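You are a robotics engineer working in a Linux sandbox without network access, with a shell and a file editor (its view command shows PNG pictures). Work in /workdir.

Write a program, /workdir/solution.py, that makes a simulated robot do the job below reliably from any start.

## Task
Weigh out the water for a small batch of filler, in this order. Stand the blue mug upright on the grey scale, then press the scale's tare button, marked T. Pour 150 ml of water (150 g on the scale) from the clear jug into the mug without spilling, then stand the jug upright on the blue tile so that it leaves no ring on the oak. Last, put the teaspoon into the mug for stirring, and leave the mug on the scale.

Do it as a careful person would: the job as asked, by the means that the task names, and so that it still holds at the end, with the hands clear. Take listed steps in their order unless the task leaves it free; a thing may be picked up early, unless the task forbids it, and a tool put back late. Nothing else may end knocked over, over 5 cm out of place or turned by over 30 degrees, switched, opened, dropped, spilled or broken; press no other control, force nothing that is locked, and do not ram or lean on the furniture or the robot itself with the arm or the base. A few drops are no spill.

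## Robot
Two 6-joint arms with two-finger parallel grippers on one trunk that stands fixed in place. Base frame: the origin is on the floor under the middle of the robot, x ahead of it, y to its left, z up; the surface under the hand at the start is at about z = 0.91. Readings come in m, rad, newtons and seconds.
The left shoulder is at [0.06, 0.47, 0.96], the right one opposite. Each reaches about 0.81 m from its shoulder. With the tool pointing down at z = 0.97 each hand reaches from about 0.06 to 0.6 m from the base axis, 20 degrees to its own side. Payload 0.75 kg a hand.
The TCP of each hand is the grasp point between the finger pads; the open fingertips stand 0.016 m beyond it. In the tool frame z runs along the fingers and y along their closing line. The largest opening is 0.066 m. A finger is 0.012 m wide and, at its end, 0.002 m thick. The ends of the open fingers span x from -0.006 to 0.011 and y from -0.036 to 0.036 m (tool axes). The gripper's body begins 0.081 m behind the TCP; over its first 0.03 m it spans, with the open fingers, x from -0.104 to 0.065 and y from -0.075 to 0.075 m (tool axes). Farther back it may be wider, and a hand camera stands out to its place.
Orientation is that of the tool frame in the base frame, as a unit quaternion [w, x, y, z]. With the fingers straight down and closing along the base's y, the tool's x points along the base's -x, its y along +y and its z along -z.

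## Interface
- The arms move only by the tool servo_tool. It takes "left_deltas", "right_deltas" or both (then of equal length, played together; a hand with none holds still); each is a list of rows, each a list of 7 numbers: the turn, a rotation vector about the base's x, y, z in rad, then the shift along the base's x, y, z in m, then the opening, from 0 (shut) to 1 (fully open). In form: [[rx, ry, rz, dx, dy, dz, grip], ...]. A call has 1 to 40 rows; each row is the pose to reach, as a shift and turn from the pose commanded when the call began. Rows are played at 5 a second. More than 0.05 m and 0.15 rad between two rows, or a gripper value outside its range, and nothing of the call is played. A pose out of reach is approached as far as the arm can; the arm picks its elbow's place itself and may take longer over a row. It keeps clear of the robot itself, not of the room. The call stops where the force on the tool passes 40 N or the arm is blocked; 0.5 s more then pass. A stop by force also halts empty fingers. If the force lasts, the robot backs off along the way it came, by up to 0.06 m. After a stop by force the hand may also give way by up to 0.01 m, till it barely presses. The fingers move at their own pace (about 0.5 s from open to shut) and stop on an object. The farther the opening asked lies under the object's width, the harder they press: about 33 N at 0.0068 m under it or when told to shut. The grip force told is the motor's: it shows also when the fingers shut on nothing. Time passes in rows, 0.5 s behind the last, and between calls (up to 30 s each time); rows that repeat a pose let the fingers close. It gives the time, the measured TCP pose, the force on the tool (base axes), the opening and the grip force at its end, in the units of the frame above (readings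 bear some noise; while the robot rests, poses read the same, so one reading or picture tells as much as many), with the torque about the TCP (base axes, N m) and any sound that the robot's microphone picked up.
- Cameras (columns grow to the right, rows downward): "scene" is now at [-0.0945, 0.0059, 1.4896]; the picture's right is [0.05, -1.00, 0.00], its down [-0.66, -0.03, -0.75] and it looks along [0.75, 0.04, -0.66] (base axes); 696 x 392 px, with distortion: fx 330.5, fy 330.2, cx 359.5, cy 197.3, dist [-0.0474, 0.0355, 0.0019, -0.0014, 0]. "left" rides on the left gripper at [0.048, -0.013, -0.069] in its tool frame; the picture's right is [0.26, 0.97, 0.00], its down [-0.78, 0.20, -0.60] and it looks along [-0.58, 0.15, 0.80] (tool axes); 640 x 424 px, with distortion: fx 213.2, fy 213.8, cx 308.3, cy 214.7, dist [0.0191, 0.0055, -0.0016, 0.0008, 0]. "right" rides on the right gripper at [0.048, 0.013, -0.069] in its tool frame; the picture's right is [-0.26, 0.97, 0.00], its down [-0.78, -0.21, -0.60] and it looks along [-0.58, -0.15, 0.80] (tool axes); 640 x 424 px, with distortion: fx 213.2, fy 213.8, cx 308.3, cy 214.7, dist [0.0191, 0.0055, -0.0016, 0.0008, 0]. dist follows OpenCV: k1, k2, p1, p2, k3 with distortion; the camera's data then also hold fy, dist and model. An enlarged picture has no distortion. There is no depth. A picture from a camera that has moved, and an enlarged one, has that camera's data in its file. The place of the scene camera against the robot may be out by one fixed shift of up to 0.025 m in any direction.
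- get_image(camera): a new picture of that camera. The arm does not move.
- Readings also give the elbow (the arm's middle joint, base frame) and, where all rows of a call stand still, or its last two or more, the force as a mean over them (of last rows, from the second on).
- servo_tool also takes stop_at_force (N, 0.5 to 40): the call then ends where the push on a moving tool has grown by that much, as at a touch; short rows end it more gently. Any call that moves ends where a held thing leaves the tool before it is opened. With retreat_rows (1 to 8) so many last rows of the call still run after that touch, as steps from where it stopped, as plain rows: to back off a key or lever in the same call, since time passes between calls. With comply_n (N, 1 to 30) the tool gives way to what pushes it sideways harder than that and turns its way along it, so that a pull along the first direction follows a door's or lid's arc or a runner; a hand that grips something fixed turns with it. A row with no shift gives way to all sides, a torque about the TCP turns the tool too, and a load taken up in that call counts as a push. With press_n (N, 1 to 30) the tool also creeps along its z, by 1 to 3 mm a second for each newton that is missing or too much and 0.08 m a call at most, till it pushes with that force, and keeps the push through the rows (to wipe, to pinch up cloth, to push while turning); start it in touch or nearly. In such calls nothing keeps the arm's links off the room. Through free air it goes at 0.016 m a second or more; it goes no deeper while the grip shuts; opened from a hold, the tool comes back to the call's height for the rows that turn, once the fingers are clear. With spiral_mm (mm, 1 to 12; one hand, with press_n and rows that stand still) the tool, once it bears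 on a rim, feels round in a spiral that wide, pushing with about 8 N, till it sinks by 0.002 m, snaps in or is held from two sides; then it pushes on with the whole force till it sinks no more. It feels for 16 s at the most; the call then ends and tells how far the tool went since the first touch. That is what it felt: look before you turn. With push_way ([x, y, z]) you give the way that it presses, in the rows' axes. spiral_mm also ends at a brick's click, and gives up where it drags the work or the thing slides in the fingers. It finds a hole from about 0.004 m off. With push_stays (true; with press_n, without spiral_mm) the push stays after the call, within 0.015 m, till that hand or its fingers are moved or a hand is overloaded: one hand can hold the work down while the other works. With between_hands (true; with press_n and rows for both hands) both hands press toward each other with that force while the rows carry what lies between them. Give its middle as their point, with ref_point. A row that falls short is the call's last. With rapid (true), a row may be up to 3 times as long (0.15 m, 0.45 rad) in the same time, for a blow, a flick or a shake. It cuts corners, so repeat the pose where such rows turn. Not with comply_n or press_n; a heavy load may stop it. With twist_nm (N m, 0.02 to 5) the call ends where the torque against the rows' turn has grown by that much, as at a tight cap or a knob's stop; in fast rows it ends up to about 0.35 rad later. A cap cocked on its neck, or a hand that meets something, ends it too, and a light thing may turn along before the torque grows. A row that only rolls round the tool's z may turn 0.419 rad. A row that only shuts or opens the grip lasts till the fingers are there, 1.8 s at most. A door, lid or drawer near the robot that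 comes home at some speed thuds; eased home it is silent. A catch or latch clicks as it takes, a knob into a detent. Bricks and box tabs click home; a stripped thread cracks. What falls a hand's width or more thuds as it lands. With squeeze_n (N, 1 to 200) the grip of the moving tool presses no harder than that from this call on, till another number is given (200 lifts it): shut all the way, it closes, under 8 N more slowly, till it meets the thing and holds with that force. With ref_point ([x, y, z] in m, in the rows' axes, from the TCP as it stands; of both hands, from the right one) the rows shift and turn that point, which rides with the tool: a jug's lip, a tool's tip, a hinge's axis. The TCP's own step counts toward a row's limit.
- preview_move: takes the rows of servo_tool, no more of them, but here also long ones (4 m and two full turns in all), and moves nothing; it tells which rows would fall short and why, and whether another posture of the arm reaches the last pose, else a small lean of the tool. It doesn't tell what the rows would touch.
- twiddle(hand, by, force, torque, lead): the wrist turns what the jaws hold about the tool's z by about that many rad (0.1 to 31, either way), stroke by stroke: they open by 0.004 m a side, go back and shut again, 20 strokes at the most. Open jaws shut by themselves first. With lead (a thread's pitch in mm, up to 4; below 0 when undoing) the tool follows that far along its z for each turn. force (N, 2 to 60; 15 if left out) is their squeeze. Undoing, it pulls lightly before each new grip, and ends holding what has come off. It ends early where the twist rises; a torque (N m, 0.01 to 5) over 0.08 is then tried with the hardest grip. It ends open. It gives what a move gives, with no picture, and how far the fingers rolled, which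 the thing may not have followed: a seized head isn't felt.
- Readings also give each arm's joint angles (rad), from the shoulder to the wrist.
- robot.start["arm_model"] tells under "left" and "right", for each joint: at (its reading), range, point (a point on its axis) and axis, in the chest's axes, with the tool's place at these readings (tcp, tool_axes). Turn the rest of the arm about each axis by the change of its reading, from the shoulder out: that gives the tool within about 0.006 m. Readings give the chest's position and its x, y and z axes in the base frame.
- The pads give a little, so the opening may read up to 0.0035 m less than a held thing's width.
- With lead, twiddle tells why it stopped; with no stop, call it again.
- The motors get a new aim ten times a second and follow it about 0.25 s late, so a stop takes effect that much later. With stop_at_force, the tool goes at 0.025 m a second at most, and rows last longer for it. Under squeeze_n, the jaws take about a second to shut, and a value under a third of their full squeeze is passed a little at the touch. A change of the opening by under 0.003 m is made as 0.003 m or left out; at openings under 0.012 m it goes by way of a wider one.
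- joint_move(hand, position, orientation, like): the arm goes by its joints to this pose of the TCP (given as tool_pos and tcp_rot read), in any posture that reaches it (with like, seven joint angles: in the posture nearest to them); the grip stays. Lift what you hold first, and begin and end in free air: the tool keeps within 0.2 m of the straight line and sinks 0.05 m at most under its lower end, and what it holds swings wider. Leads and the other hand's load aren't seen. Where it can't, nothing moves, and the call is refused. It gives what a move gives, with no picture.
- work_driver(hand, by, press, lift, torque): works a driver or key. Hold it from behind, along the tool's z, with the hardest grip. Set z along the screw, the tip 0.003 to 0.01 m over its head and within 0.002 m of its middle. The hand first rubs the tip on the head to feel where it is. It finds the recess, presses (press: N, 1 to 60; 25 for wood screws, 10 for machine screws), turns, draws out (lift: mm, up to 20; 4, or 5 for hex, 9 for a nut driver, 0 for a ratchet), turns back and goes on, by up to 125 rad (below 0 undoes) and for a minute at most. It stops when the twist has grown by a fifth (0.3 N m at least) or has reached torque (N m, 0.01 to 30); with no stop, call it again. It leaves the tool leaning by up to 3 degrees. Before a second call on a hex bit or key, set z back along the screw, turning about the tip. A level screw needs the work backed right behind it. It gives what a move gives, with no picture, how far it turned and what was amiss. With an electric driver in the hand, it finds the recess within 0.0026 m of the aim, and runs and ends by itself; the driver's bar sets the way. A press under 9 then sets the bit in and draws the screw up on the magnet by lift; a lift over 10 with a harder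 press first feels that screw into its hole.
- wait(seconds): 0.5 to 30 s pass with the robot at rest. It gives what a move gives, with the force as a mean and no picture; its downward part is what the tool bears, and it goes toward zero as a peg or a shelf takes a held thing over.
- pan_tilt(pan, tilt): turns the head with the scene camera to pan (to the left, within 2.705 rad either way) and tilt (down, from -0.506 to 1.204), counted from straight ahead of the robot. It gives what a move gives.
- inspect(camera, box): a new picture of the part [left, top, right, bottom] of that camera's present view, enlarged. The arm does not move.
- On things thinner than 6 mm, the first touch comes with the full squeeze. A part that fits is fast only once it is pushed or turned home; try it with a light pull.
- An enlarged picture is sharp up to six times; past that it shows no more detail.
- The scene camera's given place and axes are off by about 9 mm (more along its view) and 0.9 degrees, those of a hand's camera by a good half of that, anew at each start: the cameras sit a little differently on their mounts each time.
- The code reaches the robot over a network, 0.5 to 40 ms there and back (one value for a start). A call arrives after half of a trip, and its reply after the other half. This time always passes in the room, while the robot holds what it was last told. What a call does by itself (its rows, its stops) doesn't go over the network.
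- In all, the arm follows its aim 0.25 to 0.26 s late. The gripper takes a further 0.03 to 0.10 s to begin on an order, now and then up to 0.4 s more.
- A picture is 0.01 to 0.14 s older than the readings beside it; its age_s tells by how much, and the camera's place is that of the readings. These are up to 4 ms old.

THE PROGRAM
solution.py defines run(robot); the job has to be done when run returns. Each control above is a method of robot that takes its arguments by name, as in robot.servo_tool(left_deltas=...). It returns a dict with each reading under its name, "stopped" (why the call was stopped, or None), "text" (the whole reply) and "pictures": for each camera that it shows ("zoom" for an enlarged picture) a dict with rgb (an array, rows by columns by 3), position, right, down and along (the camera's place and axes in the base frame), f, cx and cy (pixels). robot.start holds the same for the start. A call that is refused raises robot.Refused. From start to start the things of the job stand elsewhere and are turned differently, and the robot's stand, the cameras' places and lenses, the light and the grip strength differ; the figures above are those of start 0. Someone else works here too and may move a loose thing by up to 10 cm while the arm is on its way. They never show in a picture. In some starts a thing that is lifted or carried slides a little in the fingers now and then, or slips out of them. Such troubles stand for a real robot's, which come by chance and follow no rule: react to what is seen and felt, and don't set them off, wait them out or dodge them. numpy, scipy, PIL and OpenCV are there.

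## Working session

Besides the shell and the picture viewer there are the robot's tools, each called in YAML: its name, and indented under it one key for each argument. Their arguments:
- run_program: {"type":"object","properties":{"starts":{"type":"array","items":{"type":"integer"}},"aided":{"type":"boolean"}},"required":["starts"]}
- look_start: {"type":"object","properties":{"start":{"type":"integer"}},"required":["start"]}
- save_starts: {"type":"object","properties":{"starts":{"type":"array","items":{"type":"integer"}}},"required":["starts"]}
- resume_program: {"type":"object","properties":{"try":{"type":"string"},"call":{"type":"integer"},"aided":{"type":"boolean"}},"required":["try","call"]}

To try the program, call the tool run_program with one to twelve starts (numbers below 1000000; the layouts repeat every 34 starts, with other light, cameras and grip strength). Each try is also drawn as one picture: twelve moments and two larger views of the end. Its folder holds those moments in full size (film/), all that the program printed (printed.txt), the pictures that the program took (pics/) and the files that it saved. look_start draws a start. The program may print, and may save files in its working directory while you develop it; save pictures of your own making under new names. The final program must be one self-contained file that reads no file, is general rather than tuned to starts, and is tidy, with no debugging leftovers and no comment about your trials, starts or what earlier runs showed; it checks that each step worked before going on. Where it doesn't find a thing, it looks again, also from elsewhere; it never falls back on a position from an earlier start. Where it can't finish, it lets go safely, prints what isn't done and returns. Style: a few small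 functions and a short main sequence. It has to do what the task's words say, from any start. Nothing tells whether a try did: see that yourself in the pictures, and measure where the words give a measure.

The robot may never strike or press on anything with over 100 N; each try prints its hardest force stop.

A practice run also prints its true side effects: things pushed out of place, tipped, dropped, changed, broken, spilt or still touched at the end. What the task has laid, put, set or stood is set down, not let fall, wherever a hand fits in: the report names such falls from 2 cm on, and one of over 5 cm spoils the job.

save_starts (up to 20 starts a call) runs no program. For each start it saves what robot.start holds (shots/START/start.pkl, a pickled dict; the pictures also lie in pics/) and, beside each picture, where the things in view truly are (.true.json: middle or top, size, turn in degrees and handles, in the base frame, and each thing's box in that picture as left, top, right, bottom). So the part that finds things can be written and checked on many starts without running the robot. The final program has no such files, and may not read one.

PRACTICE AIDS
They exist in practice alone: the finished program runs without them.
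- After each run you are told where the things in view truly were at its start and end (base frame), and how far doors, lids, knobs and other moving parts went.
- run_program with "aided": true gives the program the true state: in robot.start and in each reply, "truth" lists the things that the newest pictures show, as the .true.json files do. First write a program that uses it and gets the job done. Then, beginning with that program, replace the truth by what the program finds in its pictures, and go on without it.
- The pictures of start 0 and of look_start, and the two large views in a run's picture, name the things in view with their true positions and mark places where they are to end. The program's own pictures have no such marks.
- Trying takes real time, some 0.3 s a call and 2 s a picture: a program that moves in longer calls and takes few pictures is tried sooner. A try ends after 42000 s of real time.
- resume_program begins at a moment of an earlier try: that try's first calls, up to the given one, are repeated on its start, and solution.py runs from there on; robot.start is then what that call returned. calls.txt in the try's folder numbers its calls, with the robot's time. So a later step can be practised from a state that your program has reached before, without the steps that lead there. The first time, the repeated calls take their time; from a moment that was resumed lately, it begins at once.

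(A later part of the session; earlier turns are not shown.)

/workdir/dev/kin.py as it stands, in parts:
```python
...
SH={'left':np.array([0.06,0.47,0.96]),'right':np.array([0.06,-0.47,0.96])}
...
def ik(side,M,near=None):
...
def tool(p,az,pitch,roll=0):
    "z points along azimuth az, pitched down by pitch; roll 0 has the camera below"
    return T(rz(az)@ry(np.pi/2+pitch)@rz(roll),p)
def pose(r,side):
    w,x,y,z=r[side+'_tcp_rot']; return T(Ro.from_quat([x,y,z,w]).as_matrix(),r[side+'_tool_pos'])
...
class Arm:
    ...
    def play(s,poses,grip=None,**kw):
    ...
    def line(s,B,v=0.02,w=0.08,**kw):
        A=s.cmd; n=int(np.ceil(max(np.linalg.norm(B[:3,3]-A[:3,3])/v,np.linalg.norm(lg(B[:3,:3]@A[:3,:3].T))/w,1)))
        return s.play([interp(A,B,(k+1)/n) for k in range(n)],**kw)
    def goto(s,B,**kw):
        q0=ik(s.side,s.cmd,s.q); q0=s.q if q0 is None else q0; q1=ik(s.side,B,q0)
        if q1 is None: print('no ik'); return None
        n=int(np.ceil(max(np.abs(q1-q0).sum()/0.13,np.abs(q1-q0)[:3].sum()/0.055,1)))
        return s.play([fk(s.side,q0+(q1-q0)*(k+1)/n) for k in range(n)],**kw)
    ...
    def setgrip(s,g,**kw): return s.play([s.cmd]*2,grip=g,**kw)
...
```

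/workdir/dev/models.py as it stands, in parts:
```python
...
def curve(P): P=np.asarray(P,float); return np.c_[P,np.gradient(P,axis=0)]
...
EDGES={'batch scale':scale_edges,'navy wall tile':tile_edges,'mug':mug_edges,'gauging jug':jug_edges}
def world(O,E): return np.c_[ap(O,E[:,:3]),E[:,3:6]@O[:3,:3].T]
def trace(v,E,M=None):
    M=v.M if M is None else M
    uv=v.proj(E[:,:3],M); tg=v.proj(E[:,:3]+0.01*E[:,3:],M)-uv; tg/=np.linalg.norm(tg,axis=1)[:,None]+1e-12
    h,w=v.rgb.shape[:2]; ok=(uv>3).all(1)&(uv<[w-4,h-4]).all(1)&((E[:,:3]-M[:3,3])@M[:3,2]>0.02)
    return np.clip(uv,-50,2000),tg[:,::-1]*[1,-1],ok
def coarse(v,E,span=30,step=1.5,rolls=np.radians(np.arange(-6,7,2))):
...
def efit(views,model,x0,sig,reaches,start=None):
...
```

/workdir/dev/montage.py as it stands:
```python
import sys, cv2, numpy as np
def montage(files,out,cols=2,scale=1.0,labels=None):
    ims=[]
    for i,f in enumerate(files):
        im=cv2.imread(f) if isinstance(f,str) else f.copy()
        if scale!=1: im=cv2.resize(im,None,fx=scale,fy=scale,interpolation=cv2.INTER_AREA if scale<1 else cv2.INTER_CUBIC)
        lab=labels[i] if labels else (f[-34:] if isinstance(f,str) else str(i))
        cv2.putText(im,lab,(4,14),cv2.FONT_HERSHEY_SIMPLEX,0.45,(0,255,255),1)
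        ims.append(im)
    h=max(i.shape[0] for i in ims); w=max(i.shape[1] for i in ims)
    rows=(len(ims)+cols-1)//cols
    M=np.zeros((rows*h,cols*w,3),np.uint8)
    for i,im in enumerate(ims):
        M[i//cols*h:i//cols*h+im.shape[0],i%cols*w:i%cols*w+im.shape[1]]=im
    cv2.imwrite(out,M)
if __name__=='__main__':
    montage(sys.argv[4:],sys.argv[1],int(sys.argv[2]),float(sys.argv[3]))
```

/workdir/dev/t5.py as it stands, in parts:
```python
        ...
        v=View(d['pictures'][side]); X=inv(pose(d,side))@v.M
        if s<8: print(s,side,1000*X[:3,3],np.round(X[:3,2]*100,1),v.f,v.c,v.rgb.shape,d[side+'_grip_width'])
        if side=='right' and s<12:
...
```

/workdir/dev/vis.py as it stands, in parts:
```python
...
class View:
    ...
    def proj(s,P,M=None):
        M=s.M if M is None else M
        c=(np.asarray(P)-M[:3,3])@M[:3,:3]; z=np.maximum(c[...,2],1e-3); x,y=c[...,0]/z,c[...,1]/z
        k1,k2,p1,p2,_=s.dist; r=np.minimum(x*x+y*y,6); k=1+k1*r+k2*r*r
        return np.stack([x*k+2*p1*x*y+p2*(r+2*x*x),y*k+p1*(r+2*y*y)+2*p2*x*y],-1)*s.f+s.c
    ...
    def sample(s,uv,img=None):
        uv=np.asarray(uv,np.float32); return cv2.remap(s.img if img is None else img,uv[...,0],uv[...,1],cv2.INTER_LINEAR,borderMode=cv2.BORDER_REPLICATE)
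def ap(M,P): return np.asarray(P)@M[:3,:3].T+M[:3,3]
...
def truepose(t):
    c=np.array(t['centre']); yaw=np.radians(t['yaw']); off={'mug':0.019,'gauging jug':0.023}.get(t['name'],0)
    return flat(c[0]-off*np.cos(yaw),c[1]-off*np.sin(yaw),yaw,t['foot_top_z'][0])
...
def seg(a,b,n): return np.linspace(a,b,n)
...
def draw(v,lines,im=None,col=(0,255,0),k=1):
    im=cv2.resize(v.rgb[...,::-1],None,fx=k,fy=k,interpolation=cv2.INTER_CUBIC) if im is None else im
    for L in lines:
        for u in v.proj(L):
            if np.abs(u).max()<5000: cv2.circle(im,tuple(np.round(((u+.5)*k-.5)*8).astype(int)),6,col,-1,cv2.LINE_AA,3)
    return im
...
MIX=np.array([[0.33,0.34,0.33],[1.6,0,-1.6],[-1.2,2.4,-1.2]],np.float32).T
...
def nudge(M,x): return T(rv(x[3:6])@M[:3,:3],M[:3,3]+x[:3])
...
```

View /workdir/dev/m1.png

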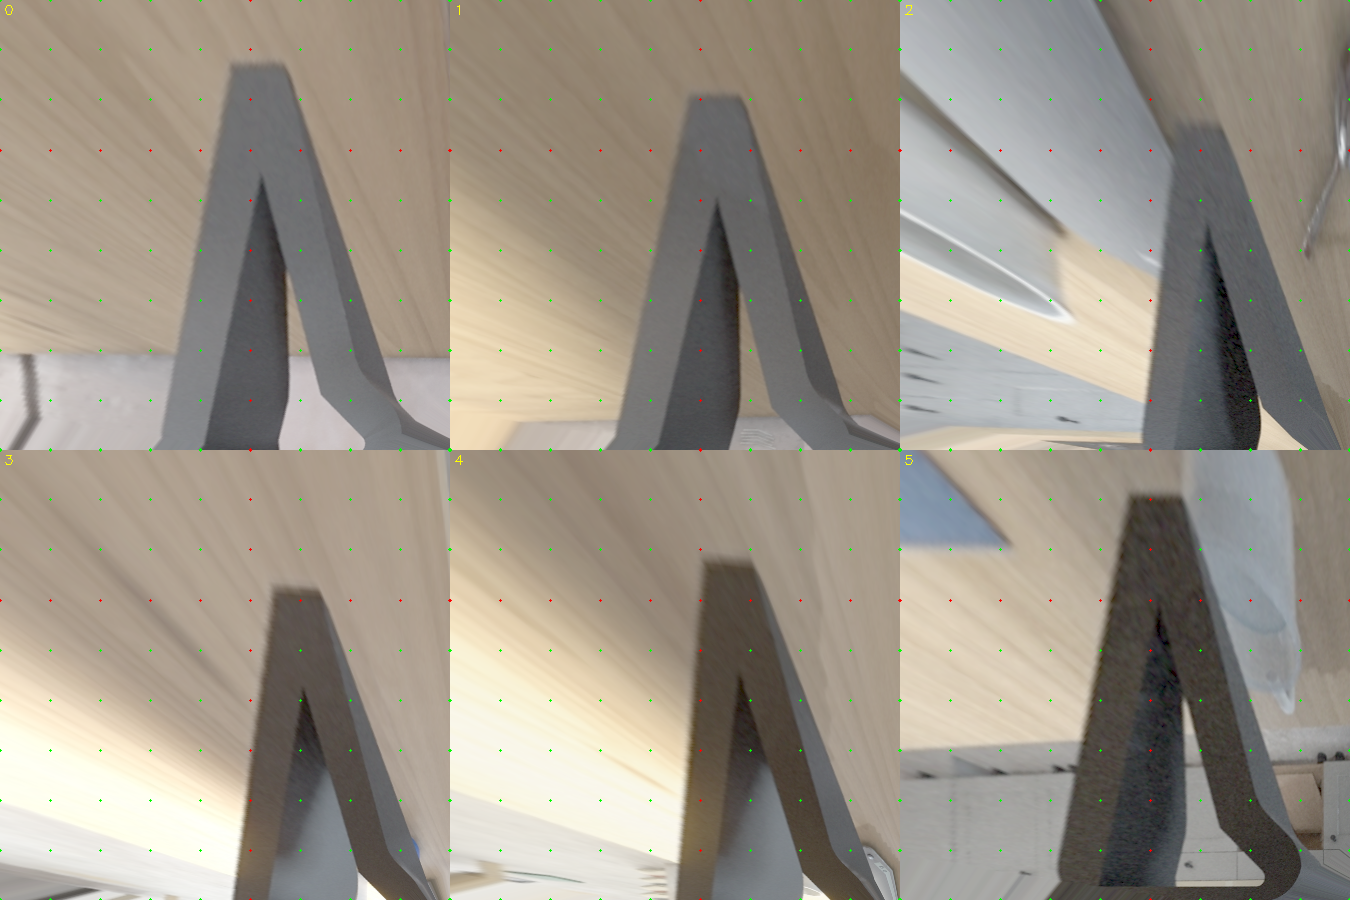

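```bash
cd /workdir; cat > dev/t7.py <<'E'
import sys; sys.path.insert(0,'dev')
from models import *
import pickle
from montage import montage
np.set_printoptions(precision=2,suppress=True,linewidth=190)
def fingers(g,w=0.066):
    xc,zt,hw,s,t,za,s2,dy,sy=g; out=[]
    for k in(-1,1):
        def P(x,d,o=0): return [xc+x,k*(w/2+dy+o+sy*d),zt-d]
        out+=[curve(seg(P(-hw-s*0.003,0.003),P(-hw-s*0.05,0.05),14)),curve(seg(P(-hw+0.002,0),P(hw-0.002,0),6)),
              curve(seg(P(hw+s*0.004,0.004,0.001+t*0.004),P(hw+s*0.04,0.04,0.001+t*0.04),12)),
              curve(seg(P(-s2*0.004,za+0.004),P(-s2*0.028,za+0.028),7)),curve(seg(P(s2*0.004,za+0.004),P(s2*0.028,za+0.028),7))]
    return np.vstack(out)
g=np.array([0.0025,0.016,0.0055,0.235,0.25,0.022,0.25,0,0]); V=[]
NOM={}
for s in range(20):
    d=pickle.load(open(f'shots/{s}/start.pkl','rb'))
    for side in ('left','right'):
        v=View(d['pictures'][side]); v.M=inv(pose(d,side))@v.M; v.side=side; v.s=s; V.append(v)
for side in ('left','right'):
    Ms=[v.M for v in V if v.side==side]; NOM[side]=T(Ro.from_matrix([m[:3,:3] for m in Ms]).mean().as_matrix(),np.mean([m[:3,3] for m in Ms],0))
    print(side,NOM[side][:3,3]*1000,lg(NOM[side][:3,:3])*1000)
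for v in V: v.M=NOM[v.side]
sig=np.r_[[0.003]*3,[0.006]*3]
def coarse_t(v,E):
    im=cv2.GaussianBlur(v.img,(0,0),1.0)@MIX; gx,gy=cv2.Sobel(im,-1,1,0)/8,cv2.Sobel(im,-1,0,1)/8
    a=np.arange(-0.009,0.0091,0.001); S=np.stack(np.meshgrid(a,a,a),-1).reshape(-1,3)
    uv,n,ok=trace(v,E); U=v.proj(E[None,:,:3]-S[:,None])
    g=np.linalg.norm(v.sample(U,gx)*n[:,:1]+v.sample(U,gy)*n[:,1:],axis=2); t=np.linalg.norm(v.sample(U,gx)*n[:,1:]-v.sample(U,gy)*n[:,:1],axis=2)
    return S[((g-t)/(g+t+0.05)).mean(1).argmax()]
X=[np.r_[coarse_t(v,fingers(g)),0,0,0] for v in V]
for it in range(4):
    E=fingers(g); N=[]
    for i,v in enumerate(V):
        X[i],n,m,C=efit([v],lambda x,_:(nudge(v.M,x),E),np.zeros(6),sig,[5,3,2,2],X[i]); N.append(n)
    sub=list(range(it%2,40,3))
    def model(x,i): return nudge(V[sub[i]].M,x[9+6*i:15+6*i]),fingers(x[:9])
    x,n,m,C=efit([V[i] for i in sub],model,np.r_[g,np.zeros(6*len(sub))],np.r_[1e-6,1e-6,0.001,0.03,0.1,0.003,0.03,1e-6,0.01,np.tile(sig,len(sub))],[3,2],np.r_[g,np.concatenate([X[i] for i in sub])])
    g=x[:9]; print(g*1000,N,m/len(sub),'\n mean',1000*np.mean(X,0),'sd',1000*np.std(X,0))
for i in (6,7,14,15): print(V[i].s,V[i].side,1000*X[i][:3]@V[i].M[:3,:3],np.degrees(X[i][3:]@V[i].M[:3,:3]))
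ims=[]
for i in (1,6,9,14):
    v=V[i]; v.M=nudge(v.M,X[i]); ims.append(draw(v,[fingers(g)[:,:3]])[120:380])
montage(ims,'dev/m1.png',2)
E
time python3 dev/t7.py
```

```text
left [ 48.04 -12.56 -69.16] [-543.61 -419.39 1264.33]
right [ 48.04  12.57 -70.16] [-448.31 -583.   1759.05]
[  2.5   16.     5.03 238.88 294.54  19.85 251.36  -0.    38.9 ] [np.int64(45), np.int64(42), np.int64(48), np.int64(48), np.int64(41), np.int64(44), np.int64(42), np.int64(48), np.int64(38), np.int64(40), np.int64(43), np.int64(45), np.int64(36), np.int64(41), np.int64(39), np.int64(38), np.int64(42), np.int64(49), np.int64(45), np.int64(45), np.int64(40), np.int64(42), np.int64(44), np.int64(40), np.int64(39), np.int64(44), np.int64(39), np.int64(42), np.int64(50), np.int64(36), np.int64(46), np.int64(42), np.int64(43), np.int64(43), np.int64(46), np.int64(47), np.int64(45), np.int64(52), np.int64(47), np.int64(48)] 92.0 
 mean [-2.3  -0.49 -0.5   0.92 16.4   1.13] sd [ 3.16  4.12  4.34 11.94  7.38  6.5 ]
[  2.5   16.     4.99 240.47 292.33  19.98 257.5   -0.    41.19] [np.int64(91), np.int64(90), np.int64(90), np.int64(90), np.int64(79), np.int64(87), np.int64(89), np.int64(90), np.int64(92), np.int64(91), np.int64(91), np.int64(90), np.int64(87), np.int64(88), np.int64(91), np.int64(85), np.int64(85), np.int64(89), np.int64(86), np.int64(90), np.int64(84), np.int64(90), np.int64(87), np.int64(90), np.int64(86), np.int64(91), np.int64(89), np.int64(90), np.int64(89), np.int64(88), np.int64(91), np.int64(91), np.int64(89), np.int64(88), np.int64(82), np.int64(89), np.int64(90), np.int64(92), np.int64(91), np.int64(90)] 92.0 
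 mean [-0.17 -0.66 -1.22 -0.79 -3.93 -0.52] sd [ 3.18  3.31  4.3  17.51  6.59  6.94]
[  2.5   16.     5.05 241.86 291.91  19.88 257.12  -0.    43.64] [np.int64(91), np.int64(90), np.int64(88), np.int64(91), np.int64(81), np.int64(91), np.int64(91), np.int64(90), np.int64(91), np.int64(91), np.int64(90), np.int64(90), np.int64(88), np.int64(91), np.int64(91), np.int64(90), np.int64(87), np.int64(91), np.int64(87), np.int64(91), np.int64(88), np.int64(91), np.int64(88), np.int64(90), np.int64(84), np.int64(91), np.int64(86), np.int64(90), np.int64(87), np.int64(91), np.int64(92), np.int64(91), np.int64(88), np.int64(89), np.int64(83), np.int64(90), np.int64(89), np.int64(91), np.int64(89), np.int64(89)] 92.0 
 mean [-0.01 -0.66 -1.22 -0.72 -5.91 -0.52] sd [ 3.18  3.26  4.31 16.75  6.77  6.39]
[  2.5   16.     5.   240.56 292.27  19.98 257.66  -0.    41.33] [np.int64(91), np.int64(90), np.int64(91), np.int64(91), np.int64(80), np.int64(91), np.int64(90), np.int64(90), np.int64(91), np.int64(91), np.int64(91), np.int64(91), np.int64(87), np.int64(91), np.int64(91), np.int64(87), np.int64(88), np.int64(91), np.int64(86), np.int64(89), np.int64(89), np.int64(91), np.int64(89), np.int64(91), np.int64(83), np.int64(91), np.int64(88), np.int64(90), np.int64(87), np.int64(90), np.int64(92), np.int64(91), np.int64(90), np.int64(89), np.int64(84), np.int64(90), np.int64(90), np.int64(91), np.int64(91), np.int64(90)] 92.0 
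 mean [ 0.16 -0.67 -1.09 -0.88 -7.65 -0.63] sd [ 3.2   3.24  4.32 16.04  6.68  6.11]
3 left [ 3.38 -3.81  2.2 ] [-0.08 -0.92 -0.57]
3 right [-2.98 -1.1   3.51] [-0.26  0.46 -0.09]
7 left [ 0.56 -2.06 -5.95] [ 0.18 -1.09 -0.7 ]
7 right [ 4.24 -0.45 10.57] [-0.5   1.04  0.18]
real	0m9.156s
user	0m9.602s
sys	0m0.705s
```

View /workdir/dev/m1.png

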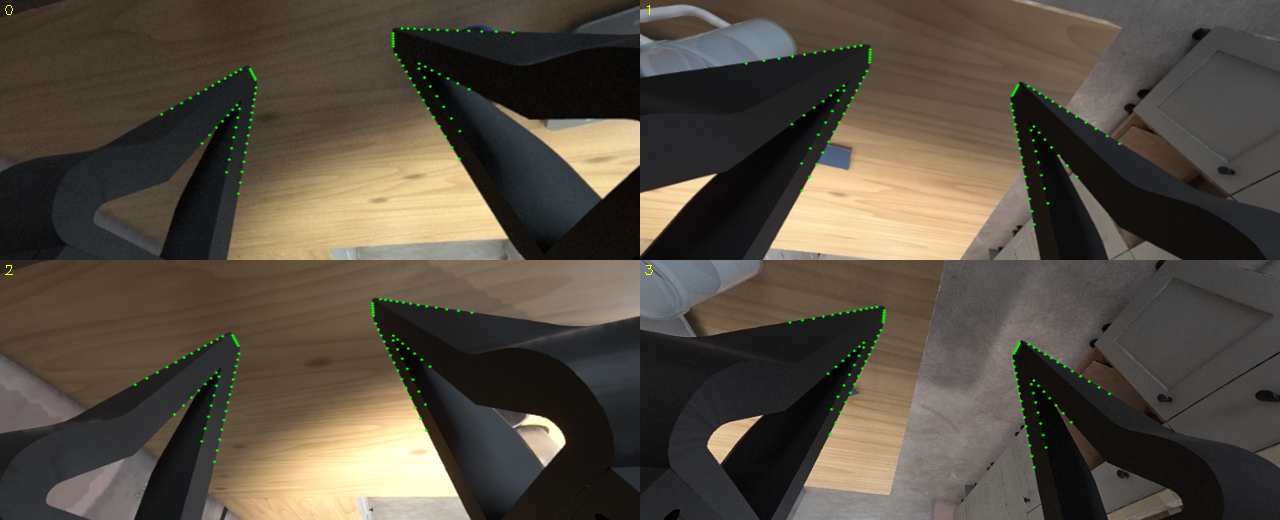

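```bash
cd /workdir; cat > dev/t8.py <<'E'
import sys; sys.path.insert(0,'dev')
from kin import *
import pickle
np.set_printoptions(precision=2,suppress=True,linewidth=190)
F=pickle.load(open('runs/005_start3/fit.pkl','rb'))
prev=None
for f in F:
    qc=ik(f['side'],f['cmd'],f['q'])
    if prev is not None: print(f['side'][0],'move',np.degrees(qc-prev).round(0),'lag',np.degrees(f['q']-qc),'F',f['force'])
    prev=qc
E
python3 dev/t8.py
```

```text
r move [ 24. -14.  18. -38. -29.  56.] lag [-0.37  1.05  0.19  0.78  0.01 -0.8 ] F [10.8, 8.8, 6.7]
r move [-11.  -2.  -7.  37.  23.  78.] lag [ 0.75  1.21  0.48 -1.32 -0.2   0.88] F [-0.9, 0.9, -7.7]
r move [  4.  28. -40. -37.  21. -86.] lag [-0.36 -0.35  1.14  0.76 -0.34 -0.1 ] F [-13.2, -11.6, -14.3]
r move [  4.   4.  15.   6. -35. -86.] lag [-0.49  0.5  -1.26  0.7   1.54 -0.41] F [2.4, 1.9, 7.2]
r move [  2. -19.  20.  -3.  10. 116.] lag [-0.08  1.41 -0.07 -0.04 -0.28 -0.53] F [12.0, 8.8, 4.4]
r move [   4.   -4.   14.  -24.  -31. -102.] lag [-0.27  1.74 -0.92  2.27  1.35 -1.85] F [10.3, 10.5, 5.1]
r move [-28.   4. -10.  66.  16. -52.] lag [ 0.18  0.22 -0.06 -0.69  1.4   0.8 ] F [-13.0, -2.8, -7.8]
r move [ 30.  10. -27. -38.  31. 179.] lag [ 0.08 -0.16  0.87 -0.52 -0.25  0.01] F [-8.8, -12.3, -12.5]
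r move [  7.  -5.   5. -18.  -6. 106.] lag [ 0.08  1.99 -0.86 -0.12  1.39 -0.03] F [9.3, 14.0, 10.7]
r move [   6.    9.   -6.   -7.    0. -118.] lag [-0.08 -0.25  1.25  0.14 -0.41  0.45] F [-5.8, -14.7, -7.8]
r move [-48. -20.  23.  77.   3.  27.] lag [ 0.81  1.73 -0.76 -1.56 -0.3   0.81] F [11.7, 5.4, 4.9]
r move [ 58.  30. -22. -97. -15. 127.] lag [ 0.04  0.75 -0.58  0.74  1.88 -0.88] F [-3.8, -18.2, -6.3]
r move [-14.  -5. -17.  35.  17. -82.] lag [ 0.54  2.66 -0.33 -0.94  0.76  0.6 ] F [0.3, 0.9, -9.4]
l move [-120.  -28.   43.   48.  -11.  -19.] lag [ 0.54 -0.08 -1.   -1.69  0.76  1.16] F [1.2, -1.0, 7.3]
l move [ 46.  22. -21. -77.   4. -78.] lag [-0.1  -0.8   1.6   0.38 -0.5   0.32] F [-16.8, 3.9, -10.8]
l move [ -59.  -22.   28.   80.   -2. -109.] lag [-0.18  2.24 -1.08  0.08  1.   -0.06] F [4.4, -13.3, 7.0]
l move [ 23.   1.  -8. -34. -14.  54.] lag [-0.62  0.09  0.66  1.15  0.64 -0.97] F [-8.9, 7.8, -8.5]
l move [ 23.  24. -27. -33.   2. -49.] lag [-0.61  0.34 -0.08  1.75  0.67 -1.19] F [-17.6, 7.8, -12.1]
l move [-2. -3. -7.  7. 37. 57.] lag [-0.36  2.04  0.33  0.68 -0.21 -1.02] F [3.0, -2.2, -6.4]
l move [-12.  23. -26.  33.  -2. 158.] lag [ 0.35  0.25  0.02 -0.65  0.93 -0.2 ] F [-6.2, 5.2, -1.9]
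l move [  9. -13.   6. -25.   8.   4.] lag [-0.    3.29 -2.36 -0.16  1.35 -0.22] F [22.2, -13.7, 17.0]
l move [   9.  -11.   36.  -27.  -27. -112.] lag [-0.13  1.65  0.25  0.53 -0.06  0.17] F [18.4, -8.6, 8.2]
l move [ -47.   -0.   13.   92.  -21. -119.] lag [-0.11  2.03  0.02  0.02  0.8  -0.36] F [7.7, -17.4, 3.7]
l move [ 25.  -1.  -2. -50. -15. -35.] lag [-0.52  2.23 -0.02  1.01  1.72 -0.56] F [-1.6, 1.6, -6.5]
l move [  1.   2. -23.   8.  25. 287.] lag [ 0.04  0.61 -0.65 -0.77  1.36  0.29] F [-13.0, 13.2, -14.4]
l move [ 12. -33.  51. -29. -21. -82.] lag [ 0.01  1.03 -0.23 -0.51  0.29  0.93] F [8.6, -5.2, 3.5]
l move [-33.  22. -19.  70.  15.   9.] lag [ 0.19 -0.04  0.42 -1.6  -0.1   0.91] F [-5.9, 14.0, -7.9]
```

```bash
cd /workdir; cat > dev/hand.py <<'E'
from models import *
np.set_printoptions(precision=1,suppress=True,linewidth=190)
def fingers(w=0.066):
    xc,zt,hw,s,t,za,s2,dy,sy=0.0025,0.016,0.005,0.24,0.292,0.02,0.257,0,0.041; out=[]
    for k in(-1,1):
        def P(x,d,o=0): return [xc+x,k*(w/2+dy+o+sy*d),zt-d]
        out+=[curve(seg(P(-hw-s*0.003,0.003),P(-hw-s*0.05,0.05),14)),curve(seg(P(-hw+0.002,0),P(hw-0.002,0),6)),
              curve(seg(P(hw+s*0.004,0.004,0.001+t*0.004),P(hw+s*0.04,0.04,0.001+t*0.04),12)),
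              curve(seg(P(-s2*0.004,za+0.004),P(-s2*0.028,za+0.028),7)),curve(seg(P(s2*0.004,za+0.004),P(s2*0.028,za+0.028),7))]
    return np.vstack(out)
def coarse_t(v,E):
    im=cv2.GaussianBlur(v.img,(0,0),1.0)@MIX; gx,gy=cv2.Sobel(im,-1,1,0)/8,cv2.Sobel(im,-1,0,1)/8
    a=np.arange(-0.009,0.0091,0.001); S=np.stack(np.meshgrid(a,a,a),-1).reshape(-1,3)
    uv,n,ok=trace(v,E); U=v.proj(E[None,:,:3]-S[:,None])
    g=np.linalg.norm(v.sample(U,gx)*n[:,:1]+v.sample(U,gy)*n[:,1:],axis=2); t=np.linalg.norm(v.sample(U,gx)*n[:,1:]-v.sample(U,gy)*n[:,:1],axis=2)
    return S[((g-t)/(g+t+0.05)).mean(1).argmax()]
def jac(side,q):
    M=fk(side,q); J=np.zeros((6,12))
    for k in range(6):
        N=fk(side,q+1e-4*np.eye(6)[k]); J[:,k]=np.r_[N[:3,3]-M[:3,3],lg(N[:3,:3]@M[:3,:3].T)]/1e-4
    J[:3,6:9]=np.eye(3); J[:3,9:]=M[:3,:3]
    return J*np.r_[0.015,0.025,0.025,0.035,0.035,0.045,0.008,0.008,0.008,0.002,0.002,0.002]
class Hand(Arm):
    def __init__(s,robot,side):
        super().__init__(robot,side); s.obs=[]
        v=View(robot.start['pictures'][side]); v.M=inv(s.at)@v.M; E=fingers(s.r[side+'_grip_width'])
        x,n,m,C=efit([v],lambda x,_:(nudge(v.M,x),E),np.zeros(6),np.r_[[0.004]*3,[0.002]*3],[5,3,2,2],np.r_[coarse_t(v,E),0,0,0])
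        s.mount=nudge(v.M,x); print('mount',1000*x,n,m)
    def kern(s,a,b): return jac(s.side,a)@jac(s.side,b).T+np.diag([0.0025**2]*3+[0.005**2]*3)*np.exp(-0.5*((a-b)**2).sum()/0.7**2)
    def err(s,q):
        if not s.obs: return np.zeros(6)
        return np.hstack([s.kern(q,o[0]) for o in s.obs])@s.alpha
    def add(s,q,e,C):
        s.obs.append((q,e,C)); from scipy.linalg import block_diag
        K=np.block([[s.kern(a[0],b[0]) for b in s.obs] for a in s.obs])+block_diag(*[o[2] for o in s.obs])
        s.alpha=np.linalg.solve(K,np.concatenate([o[1] for o in s.obs]))
    @property
    def true(s): return nudge(s.at,s.err(s.q))
    def aim(s,P):
        q=ik(s.side,P,s.q); return nudge(P,-s.err(s.q if q is None else q))
    def view(s):
        r=s.robot.get_image(camera=s.side); v=View(r['pictures'][s.side]); v.M=s.mount
        m=np.zeros(v.rgb.shape[:2],np.uint8); w=s.r[s.side+'_grip_width']
        for k in(-1,1):
            P=[[0.0025+a*(0.006+0.25*d),k*(w/2+b*(0.003+0.33*d)),0.017-d] for a in(-1,1) for b in(0,1) for d in(0,0.03,0.075)]
            cv2.fillConvexPoly(m,cv2.convexHull(v.proj(P).astype(np.int32)),1)
        v.mask=cv2.dilate(m,np.ones((7,7),np.uint8)); v.M=s.true@s.mount; v.truth=r.get('truth'); return v
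    def look(s,P,name=None):
        v=s.view(); M0=s.true
        edges=lambda M:np.vstack([world(O,EDGES[k](ap(inv(O),M[:3,3]))) for k,O in P.items()])
        sc,M1=coarse(v,edges(v.M)); A=M1@inv(s.mount)
        def model(x,i): M=nudge(A,x)@s.mount; return M,edges(M)
        x,n,m,C=efit([v],model,np.zeros(6),np.r_[[0.015]*3,[0.06]*3],[7,7,5,5,4,3,2,2])
        A=nudge(A,x); e=np.r_[A[:3,3]-s.at[:3,3],lg(A[:3,:3]@s.at[:3,:3].T)]
        print('look',n,m,'e',1000*e,'innov',1000*(e-s.err(s.q)))
        s.add(s.q,e,9*C+np.diag([0.0005**2]*3+[0.002**2]*3)); v.M=A@s.mount
        if name: cv2.imwrite(name,draw(v,[edges(v.M)[:,:3]]))
        return v
    def reach(s,P,tol=0.0015,n=6,log=False,**kw):
        A=s.aim(P); s.line(nudge(A,s.bias) if hasattr(s,'bias') else A,**kw)
        for i in range(n):
            e=np.r_[A[:3,3]-s.at[:3,3],lg(A[:3,:3]@s.at[:3,:3].T)]
            if log: print('   settle',1000*e)
            if np.linalg.norm(e[:3])<tol and np.linalg.norm(e[3:])<0.02: break
            s.play([nudge(s.cmd,e)]*2)
        s.bias=np.r_[s.cmd[:3,3]-A[:3,3],lg(s.cmd[:3,:3]@A[:3,:3].T)]*0
def zoomat(robot,P,w=40,cam='scene',v=None):
    v=v or View(robot.start['pictures']['scene']); u,t=v.proj(P); H,W=v.rgb.shape[:2]
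    return robot.inspect(camera=cam,box=[max(0,int(u-w*1.77)),max(0,int(t-w)),min(W,int(u+w*1.77)),min(H,int(t+w))])
def truth(r,name):
    for t in r.get('truth',[]):
        if t['name']==name: return t
E
cat > solution.py <<'E'
import sys; sys.path.insert(0,'/workdir/dev')
from hand import *
def run(robot):
    tr={t['name']:t for t in robot.start['truth']}
    P={k:truepose(t) for k,t in tr.items() if k in EDGES}
    h=Hand(robot,'left'); J=P['gauging jug']
    def jug(tag):
        r=zoomat(robot,h.true[:3,3]+[0.03,-0.03,-0.02],55); t=truth(r,'gauging jug')
        print(tag,t and (t['centre'],t['yaw'],t['tilt']),'w',h.r['left_grip_width'],h.r['left_grip_force'],'F',h.r['left_force'],h.r['left_moment'])
        if t:
            X=h.true@inv(G)@J; print('     expected',1000*ap(X,[0.023,0,0.06]),np.degrees(np.arctan2(X[1,0],X[0,0])).round(1),np.degrees(np.arccos(X[2,2])).round(1))
    for pitch,tip in ((0.75,(0.043,0.068)),(0.45,(0.043,0.075)),(0.2,(0.043,0.097))):
        G=J@tool([tip[0],0,tip[1]],np.pi,pitch)@T(p=[-0.0025,0,-0.016])
        pre=G@T(p=[0,0,-0.09]); h.grip=1
        h.goto(h.aim(T(p=[0,0,0.06])@pre)); h.look(P,'a.png')
        h.reach(pre,log=True); h.look(P,f'b{pitch}.png')
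        h.reach(G@T(p=[0,0,-0.03]));h.reach(G,log=True); h.look(P,f'c{pitch}.png')
        h.setgrip(0); jug('shut')
        h.reach(T(p=[0,0,0.06])@G,log=True); jug('lifted'); h.view()
        C=T(p=[0,0,0.06])@J@T(p=[0,0,0.06]); base=h.cmd.copy()
        for a in (0.35,0.7,0):
            h.line(C@T(rx(a))@inv(C)@base,w=0.05); jug(f'roll {a}')
        h.reach(T(p=[0,0,0.002])@G,v=0.008,n=2); jug('down')
        h.setgrip(1); h.line(h.aim(pre)); jug('open')
        J=P['gauging jug']=truepose(truth(robot.get_image(camera='scene'),'gauging jug'))
E
```

```text
(no output)
```

run_program:
  starts: [1]
  aided: true

```text
start 1: the program crashed; ended at 70 s after 67 calls; force stops 0; side effects: gauging jug is still touched; picture: runs/006_start1/film.png
truly, at the start (base frame, m): mug middle [0.743, -0.348, 0.957], turned -58.0 degrees; batch scale middle [0.65, -0.108, 0.919], turned -82.0 degrees; batch scale tare button middle [0.573, -0.175, 0.929], slid to -0.0 (shut 0.0, open 0.002); gauging jug middle [0.474, 0.128, 0.97], turned 154.0 degrees; navy wall tile middle [0.739, 0.156, 0.914], turned -83.0 degrees; teaspoon middle [0.442, -0.229, 0.917], turned -125.0 degrees
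truly, at the end (base frame, m): mug middle [0.743, -0.348, 0.957], turned -58.0 degrees; batch scale middle [0.65, -0.108, 0.919], turned -82.0 degrees; batch scale tare button middle [0.573, -0.175, 0.929], slid to -0.0 (shut 0.0, open 0.002); gauging jug middle [0.473, 0.122, 0.979], turned 154.0 degrees; navy wall tile middle [0.739, 0.156, 0.914], turned -83.0 degrees; teaspoon middle [0.442, -0.229, 0.917], turned -125.0 degrees
truly, parts that move: batch scale tare button slides from 0 (shut) to 2 (open) mm: -0 at the start, -0 to -0 on the way, -0 at the end
 ] 154.0 1.3
look 128 306 e [ 0.8  5.9 -4.9  4.1 -8.4 17.2] innov [-0.4 -1.1 -1.5  7.3 14.1 -1.5]
   settle [-0.2 -0.5 -2.7  8.7  4.4 -4.8]
   settle [ 0.3 -0.1 -0.3 -1.5  8.   5.2]
look 144 322 e [  5.8   2.2  -4.1  -0.4 -11.4  15.7] innov [ 3.5 -3.  -0.6 -1.3  2.8 -2.4]
   settle [ 3.1 -2.3  2.8 -7.4  0.5 -2.6]
   settle [-0.4  0.8 -0.1 -0.9  0.1  6.2]
look 126 300 e [ 4.2  0.8 -0.8  6.  -8.5 16.4] innov [-2.1 -0.4 -2.4  7.4  9.6  1.1]
shut ([0.477, 0.126, 0.97], 154.0, 0) w 0.0052 33.3 F [-10.0, 8.1, -0.3] [0.11, -0.23, 0.32]
     expected [476.  125.4 966.4] 153.7 0.8
   settle [  1.8   1.7  29.5 -38.4 -36.8   7.5]
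   settle [-2.3  0.9 -0.5  1.7  0.5 -0.1]
   settle [-2.2  0.1 -4.6  9.5  5.  -3.4]
   settle [-0.6 -0.3 -2.8  4.9  3.2 -8.3]
   settle [ 0.5 -1.7 -0.1 -5.5  4.  -2.8]
   settle [ 1.5 -1.3  0.4 -6.6 -0.3 -2.7]
lifted ([0.478, 0.126, 1.031], 154.0, 0) w 0.0052 33.2 F [-1.5, 0.5, -7.8] [0.36, 0.02, 0.38]
     expected [ 474.1  127.2 1029.8] 153.8 0.2
roll 0.35 ([0.485, 0.13, 1.033], 155.0, 20) w 0.0052 32.4 F [12.8, -13.0, -3.7] [0.16, 0.1, 0.41]
     expected [ 482.4  128.  1030.7] 154.4 20.5
  !! None ["left hand out of reach, approached as far as the arm can: row 2 (row 2: the arm can't take that pose from this posture; short by 0.003 m and 0.052 rad)"]
roll 0.7 ([0.485, 0.13, 1.033], 155.0, 23) w 0.0052 32.8 F [12.2, -12.6, -4.5] [0.13, 0.03, 0.42]
     expected [ 481.6  128.4 1029.5] 154.6 23.2
roll 0 ([0.473, 0.122, 1.052], 153.0, 16) w 0.0052 32.9 F [-7.5, 13.5, -4.7] [-0.2, 0.35, -0.35]
     expected [ 470.3  124.5 1049.3] 153.0 16.2
Traceback (most recent call last):
  File "solution.py", line 23, in run
    h.reach(T(p=[0,0,0.002])@G,v=0.008,n=2); jug('down')
    ~~~~~~~^^^^^^^^^^^^^^^^^^^^^^^^^^^^^^^^
  File "/workdir/dev/hand.py", line 65, in reach
    s.play([nudge(s.cmd,e)]*2)
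    ~~~~~~^^^^^^^^^^^^^^^^^^^^
  File "/workdir/dev/kin.py", line 50, in play
    s.r=s.robot.servo_tool(**{s.side+'_deltas':rows},**kw)
        ~~~~~~~~~~~~~~~~~~^^^^^^^^^^^^^^^^^^^^^^^^^^^^^^^^
Refused: row 1 steps farther than a row can; nothing moved
```

```bash
cd /workdir; R=runs/006_start1; head -60 $R/printed.txt | cut -c1-200; ls $R $R/pics | tr '\n' ' '; python3 dev/montage.py dev/m1.png 3 0.9 $R/b0.75.png $R/c0.75.png $(ls $R/pics/*zoom.png | head -4) $R/b0.45.png $R/c0.45.png $(ls $R/pics/*zoom.png | tail -1)
```

```text
mount [ 0.7 -0.7 -0.1  5.7 -2.5  1.7] 89 92
look 135 264 e [ 4.6  3.9 -3.3 12.1  6.7  6.5] innov [ 4.6  3.9 -3.3 12.1  6.7  6.5]
   settle [ 0.9 -1.2 -2.6  0.6  3.2 -9.1]
   settle [ 1.1  1.5  0.7  4.2  6.8 10.1]
   settle [ 0.7 -0.5  2.  -1.   1.7  3.3]
   settle [  0.5  -1.1   3.4  -9.6 -10.1  -3.5]
   settle [-0.6 -0.3  0.9 -4.2 -6.7 -3.7]
look 117 236 e [ 2.7  4.6 -4.1 11.   0.  10. ] innov [-1.7  0.4 -0.9 -1.3 -5.6  3.3]
   settle [ 5.6 -2.2  2.8 -9.3 -4.2 -1.3]
   settle [-0.9  0.5  0.4 -0.2  0.1 -4.5]
look 75 221 e [ -1.1   3.1  -0.9 -10.5 -59.4   6.1] innov [ -4.3  -2.1   3.1 -21.5 -62.2  -2.2]
shut ([0.476, 0.125, 0.97], 155.0, 0) w 0.0049 33.6 F [-3.9, 4.4, 2.5] [0.12, 0.27, 0.14]
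     expected [472.9 124.8 977.2] 154.4 2.2
   settle [  2.7   0.2  29.  -42.9 -34.2  -0.1]
   settle [-1.5 -1.3  2.  -1.5 -6.2 -3.2]
   settle [-1.1  0.6 -1.   3.1 -2.7 -1.7]
   settle [-1.8  0.6 -4.5  7.2 10.1  1. ]
   settle [-0.   1.4 -3.9  9.5  5.  -1.8]
   settle [ 1.2  0.1 -1.  -0.4  0.8  3.2]
lifted ([0.474, 0.128, 1.026], 154.0, 2) w 0.0049 32.5 F [6.5, -6.9, -2.7] [0.06, 0.14, 0.06]
     expected [ 472.9  127.8 1030.8] 153.6 0.1
roll 0.35 ([0.476, 0.132, 1.021], 154.0, 20) w 0.0049 32.6 F [14.7, -12.5, -1.1] [0.43, 0.46, -0.14]
     expected [ 474.5  130.3 1026. ] 153.2 20.0
roll 0.7 ([0.479, 0.136, 1.028], 154.0, 40) w 0.0049 32.9 F [10.0, -7.8, -0.7] [0.22, -0.17, 0.31]
     expected [ 475.2  132.8 1035.6] 153.3 40.6
roll 0 ([0.472, 0.132, 1.037], 155.0, 1) w 0.0049 33.2 F [-9.4, 12.3, -9.0] [-0.27, 0.0, -0.18]
     expected [ 470.8  131.6 1040.8] 154.1 1.0
down ([0.476, 0.127, 0.97], 154.0, 0) w 0.0049 33.3 F [-10.8, 10.8, 9.9] [-0.38, 0.07, -0.22]
     expected [474.  127.1 975.1] 153.9 0.5
open ([0.477, 0.127, 0.97], 154.0, 0) w 0.066 0.0 F [10.9, -9.9, 1.8] [-0.36, -0.1, -0.19]
     expected [ 416.6  153.8 1020. ] 154.0 1.3
look 128 306 e [ 0.8  5.9 -4.9  4.1 -8.4 17.2] innov [-0.4 -1.1 -1.5  7.3 14.1 -1.5]
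   settle [-0.2 -0.5 -2.7  8.7  4.4 -4.8]
   settle [ 0.3 -0.1 -0.3 -1.5  8.   5.2]
look 144 322 e [  5.8   2.2  -4.1  -0.4 -11.4  15.7] innov [ 3.5 -3.  -0.6 -1.3  2.8 -2.4]
   settle [ 3.1 -2.3  2.8 -7.4  0.5 -2.6]
   settle [-0.4  0.8 -0.1 -0.9  0.1  6.2]
look 126 300 e [ 4.2  0.8 -0.8  6.  -8.5 16.4] innov [-2.1 -0.4 -2.4  7.4  9.6  1.1]
shut ([0.477, 0.126, 0.97], 154.0, 0) w 0.0052 33.3 F [-10.0, 8.1, -0.3] [0.11, -0.23, 0.32]
     expected [476.  125.4 966.4] 153.7 0.8
   settle [  1.8   1.7  29.5 -38.4 -36.8   7.5]
   settle [-2.3  0.9 -0.5  1.7  0.5 -0.1]
   settle [-2.2  0.1 -4.6  9.5  5.  -3.4]
   settle [-0.6 -0.3 -2.8  4.9  3.2 -8.3]
   settle [ 0.5 -1.7 -0.1 -5.5  4.  -2.8]
   settle [ 1.5 -1.3  0.4 -6.6 -0.3 -2.7]
lifted ([0.478, 0.126, 1.031], 154.0, 0) w 0.0052 33.2 F [-1.5, 0.5, -7.8] [0.36, 0.02, 0.38]
     expected [ 474.1  127.2 1029.8] 153.8 0.2
roll 0.35 ([0.485, 0.13, 1.033], 155.0, 20) w 0.0052 32.4 F [12.8, -13.0, -3.7] [0.16, 0.1, 0.41]
     expected [ 482.4  128.  1030.7] 154.4 20.5
  !! None ["left hand out of reach, approached as far as the arm can: row 2 (row 2: the arm can't take that pose from this posture; short by 0.003 m and 0.052 rad)"]
roll 0.7 ([0.485, 0.13, 1.033], 155.0, 23) w 0.0052 32.8 F [12.2, -12.6, -4.5] [0.13, 0.03, 0.42]
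     expected [ 481.6  128.4 1029.5] 154.6 23.2
roll 0 ([0.473, 0.122, 1.052], 153.0, 16) w 0.0052 32.9 F [-7.5, 13.5, -4.7] [-0.2, 0.35, -0.35]
     expected [ 470.3  124.5 1049.3] 153.0 16.2
Traceback (most recent call last):
runs/006_start1: a.png b0.45.png b0.75.png c0.45.png c0.75.png calls.txt film film.png pics printed.txt solution.py  runs/006_start1/pics: 000_left.json 000_left.png 000_right.json 000_right.png 000_scene.json 000_scene.png 003_left.json 003_left.png 010_left.json 010_left.png 015_left.json 015_left.png 018_zoom.json 018_zoom.png 027_zoom.json 027_zoom.png 028_left.json 028_left.png 030_zoom.json 030_zoom.png 032_zoom.json 032_zoom.png 035_zoom.json 035_zoom.png 039_zoom.json 039_zoom.png 043_zoom.json 043_zoom.png 044_scene.json 044_scene.png 046_left.json 046_left.png 050_left.json 050_left.png 056_left.json 056_left.png 058_zoom.json 058_zoom.png 067_zoom.json 067_zoom.png 068_left.json 068_left.png 071_zoom.json 071_zoom.png 073_zoom.json 073_zoom.png 075_zoom.json 075_zoom.png 
```

View /workdir/dev/m1.png

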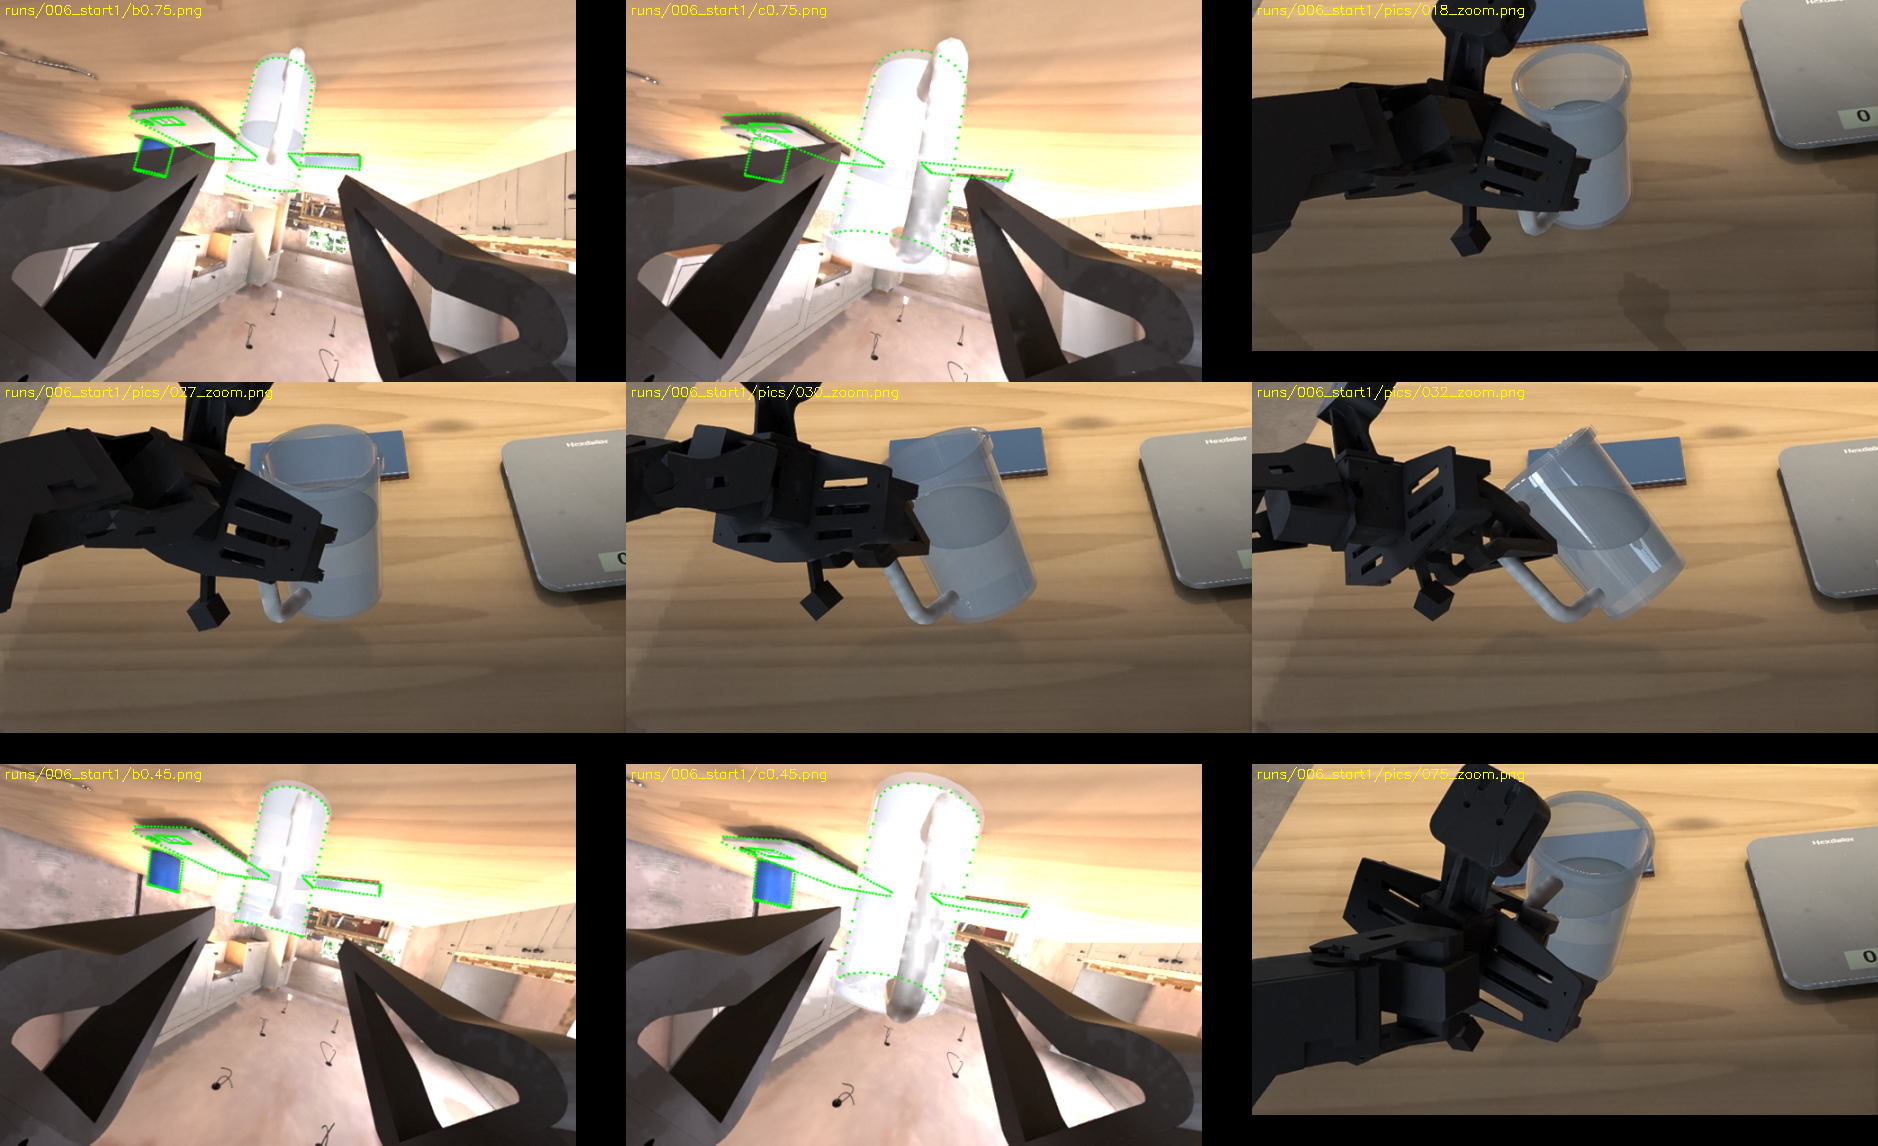

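```bash
cd /workdir; cat > solution.py <<'E'
import sys; sys.path.insert(0,'/workdir/dev')
from kin import *
import pickle
def run(robot):
    A={s:Arm(robot,s) for s in('left','right')}; D=dict(start=robot.start,looks=[],tiles=[])
    park={s:tool([0.30,0.52*k,1.19],0.15*k,1.25) for s,k in(('left',1),('right',-1))}
    for s in A: A[s].goto(park[s])
    robot.pan_tilt(pan=0,tilt=0.75)
    p=robot.get_image(camera='scene')['pictures']['scene']; D['scene']=p
    f=p['f']; x0,x1=p['cx']-0.88*f,p['cx']+0.88*f; y0,y1=p['cy']-0.37*f,p['cy']+0.33*f
    for i in range(3):
        for j in range(3):
            w=(x1-x0)/3; h=(y1-y0)/3
            D['tiles'].append(robot.inspect(camera='scene',box=[max(0,int(x0+i*w-4)),int(y0+j*h-3),min(696,int(x0+i*w+w+4)),int(y0+j*h+h+3)])['pictures']['zoom'])
    sc=[t for t in robot.start['truth'] if t['name']=='batch scale'][0]['centre']
    for s,k in(('left',1),('right',-1)):
        a=A[s]; az=np.arctan2(sc[1]-SH[s][1],sc[0]-SH[s][0])
        for d,da,dz,pitch,roll in((0.30,0,1.19,1.2,0),(0.27,0.7*k,1.16,1.05,0.0),(0.25,-0.5*k,1.17,1.1,0.3*k)):
            b=az+da; a.goto(tool([sc[0]-d*np.cos(b),sc[1]-d*np.sin(b),dz],b,pitch,roll))
            D['looks'].append(dict(side=s,r=a.r,pic=robot.get_image(camera=s)['pictures'][s]))
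        a.goto(park[s])
    D['end']=robot.get_image(camera='scene')['truth']
    pickle.dump(D,open('data.pkl','wb'))
E
```

```text
(no output)
```

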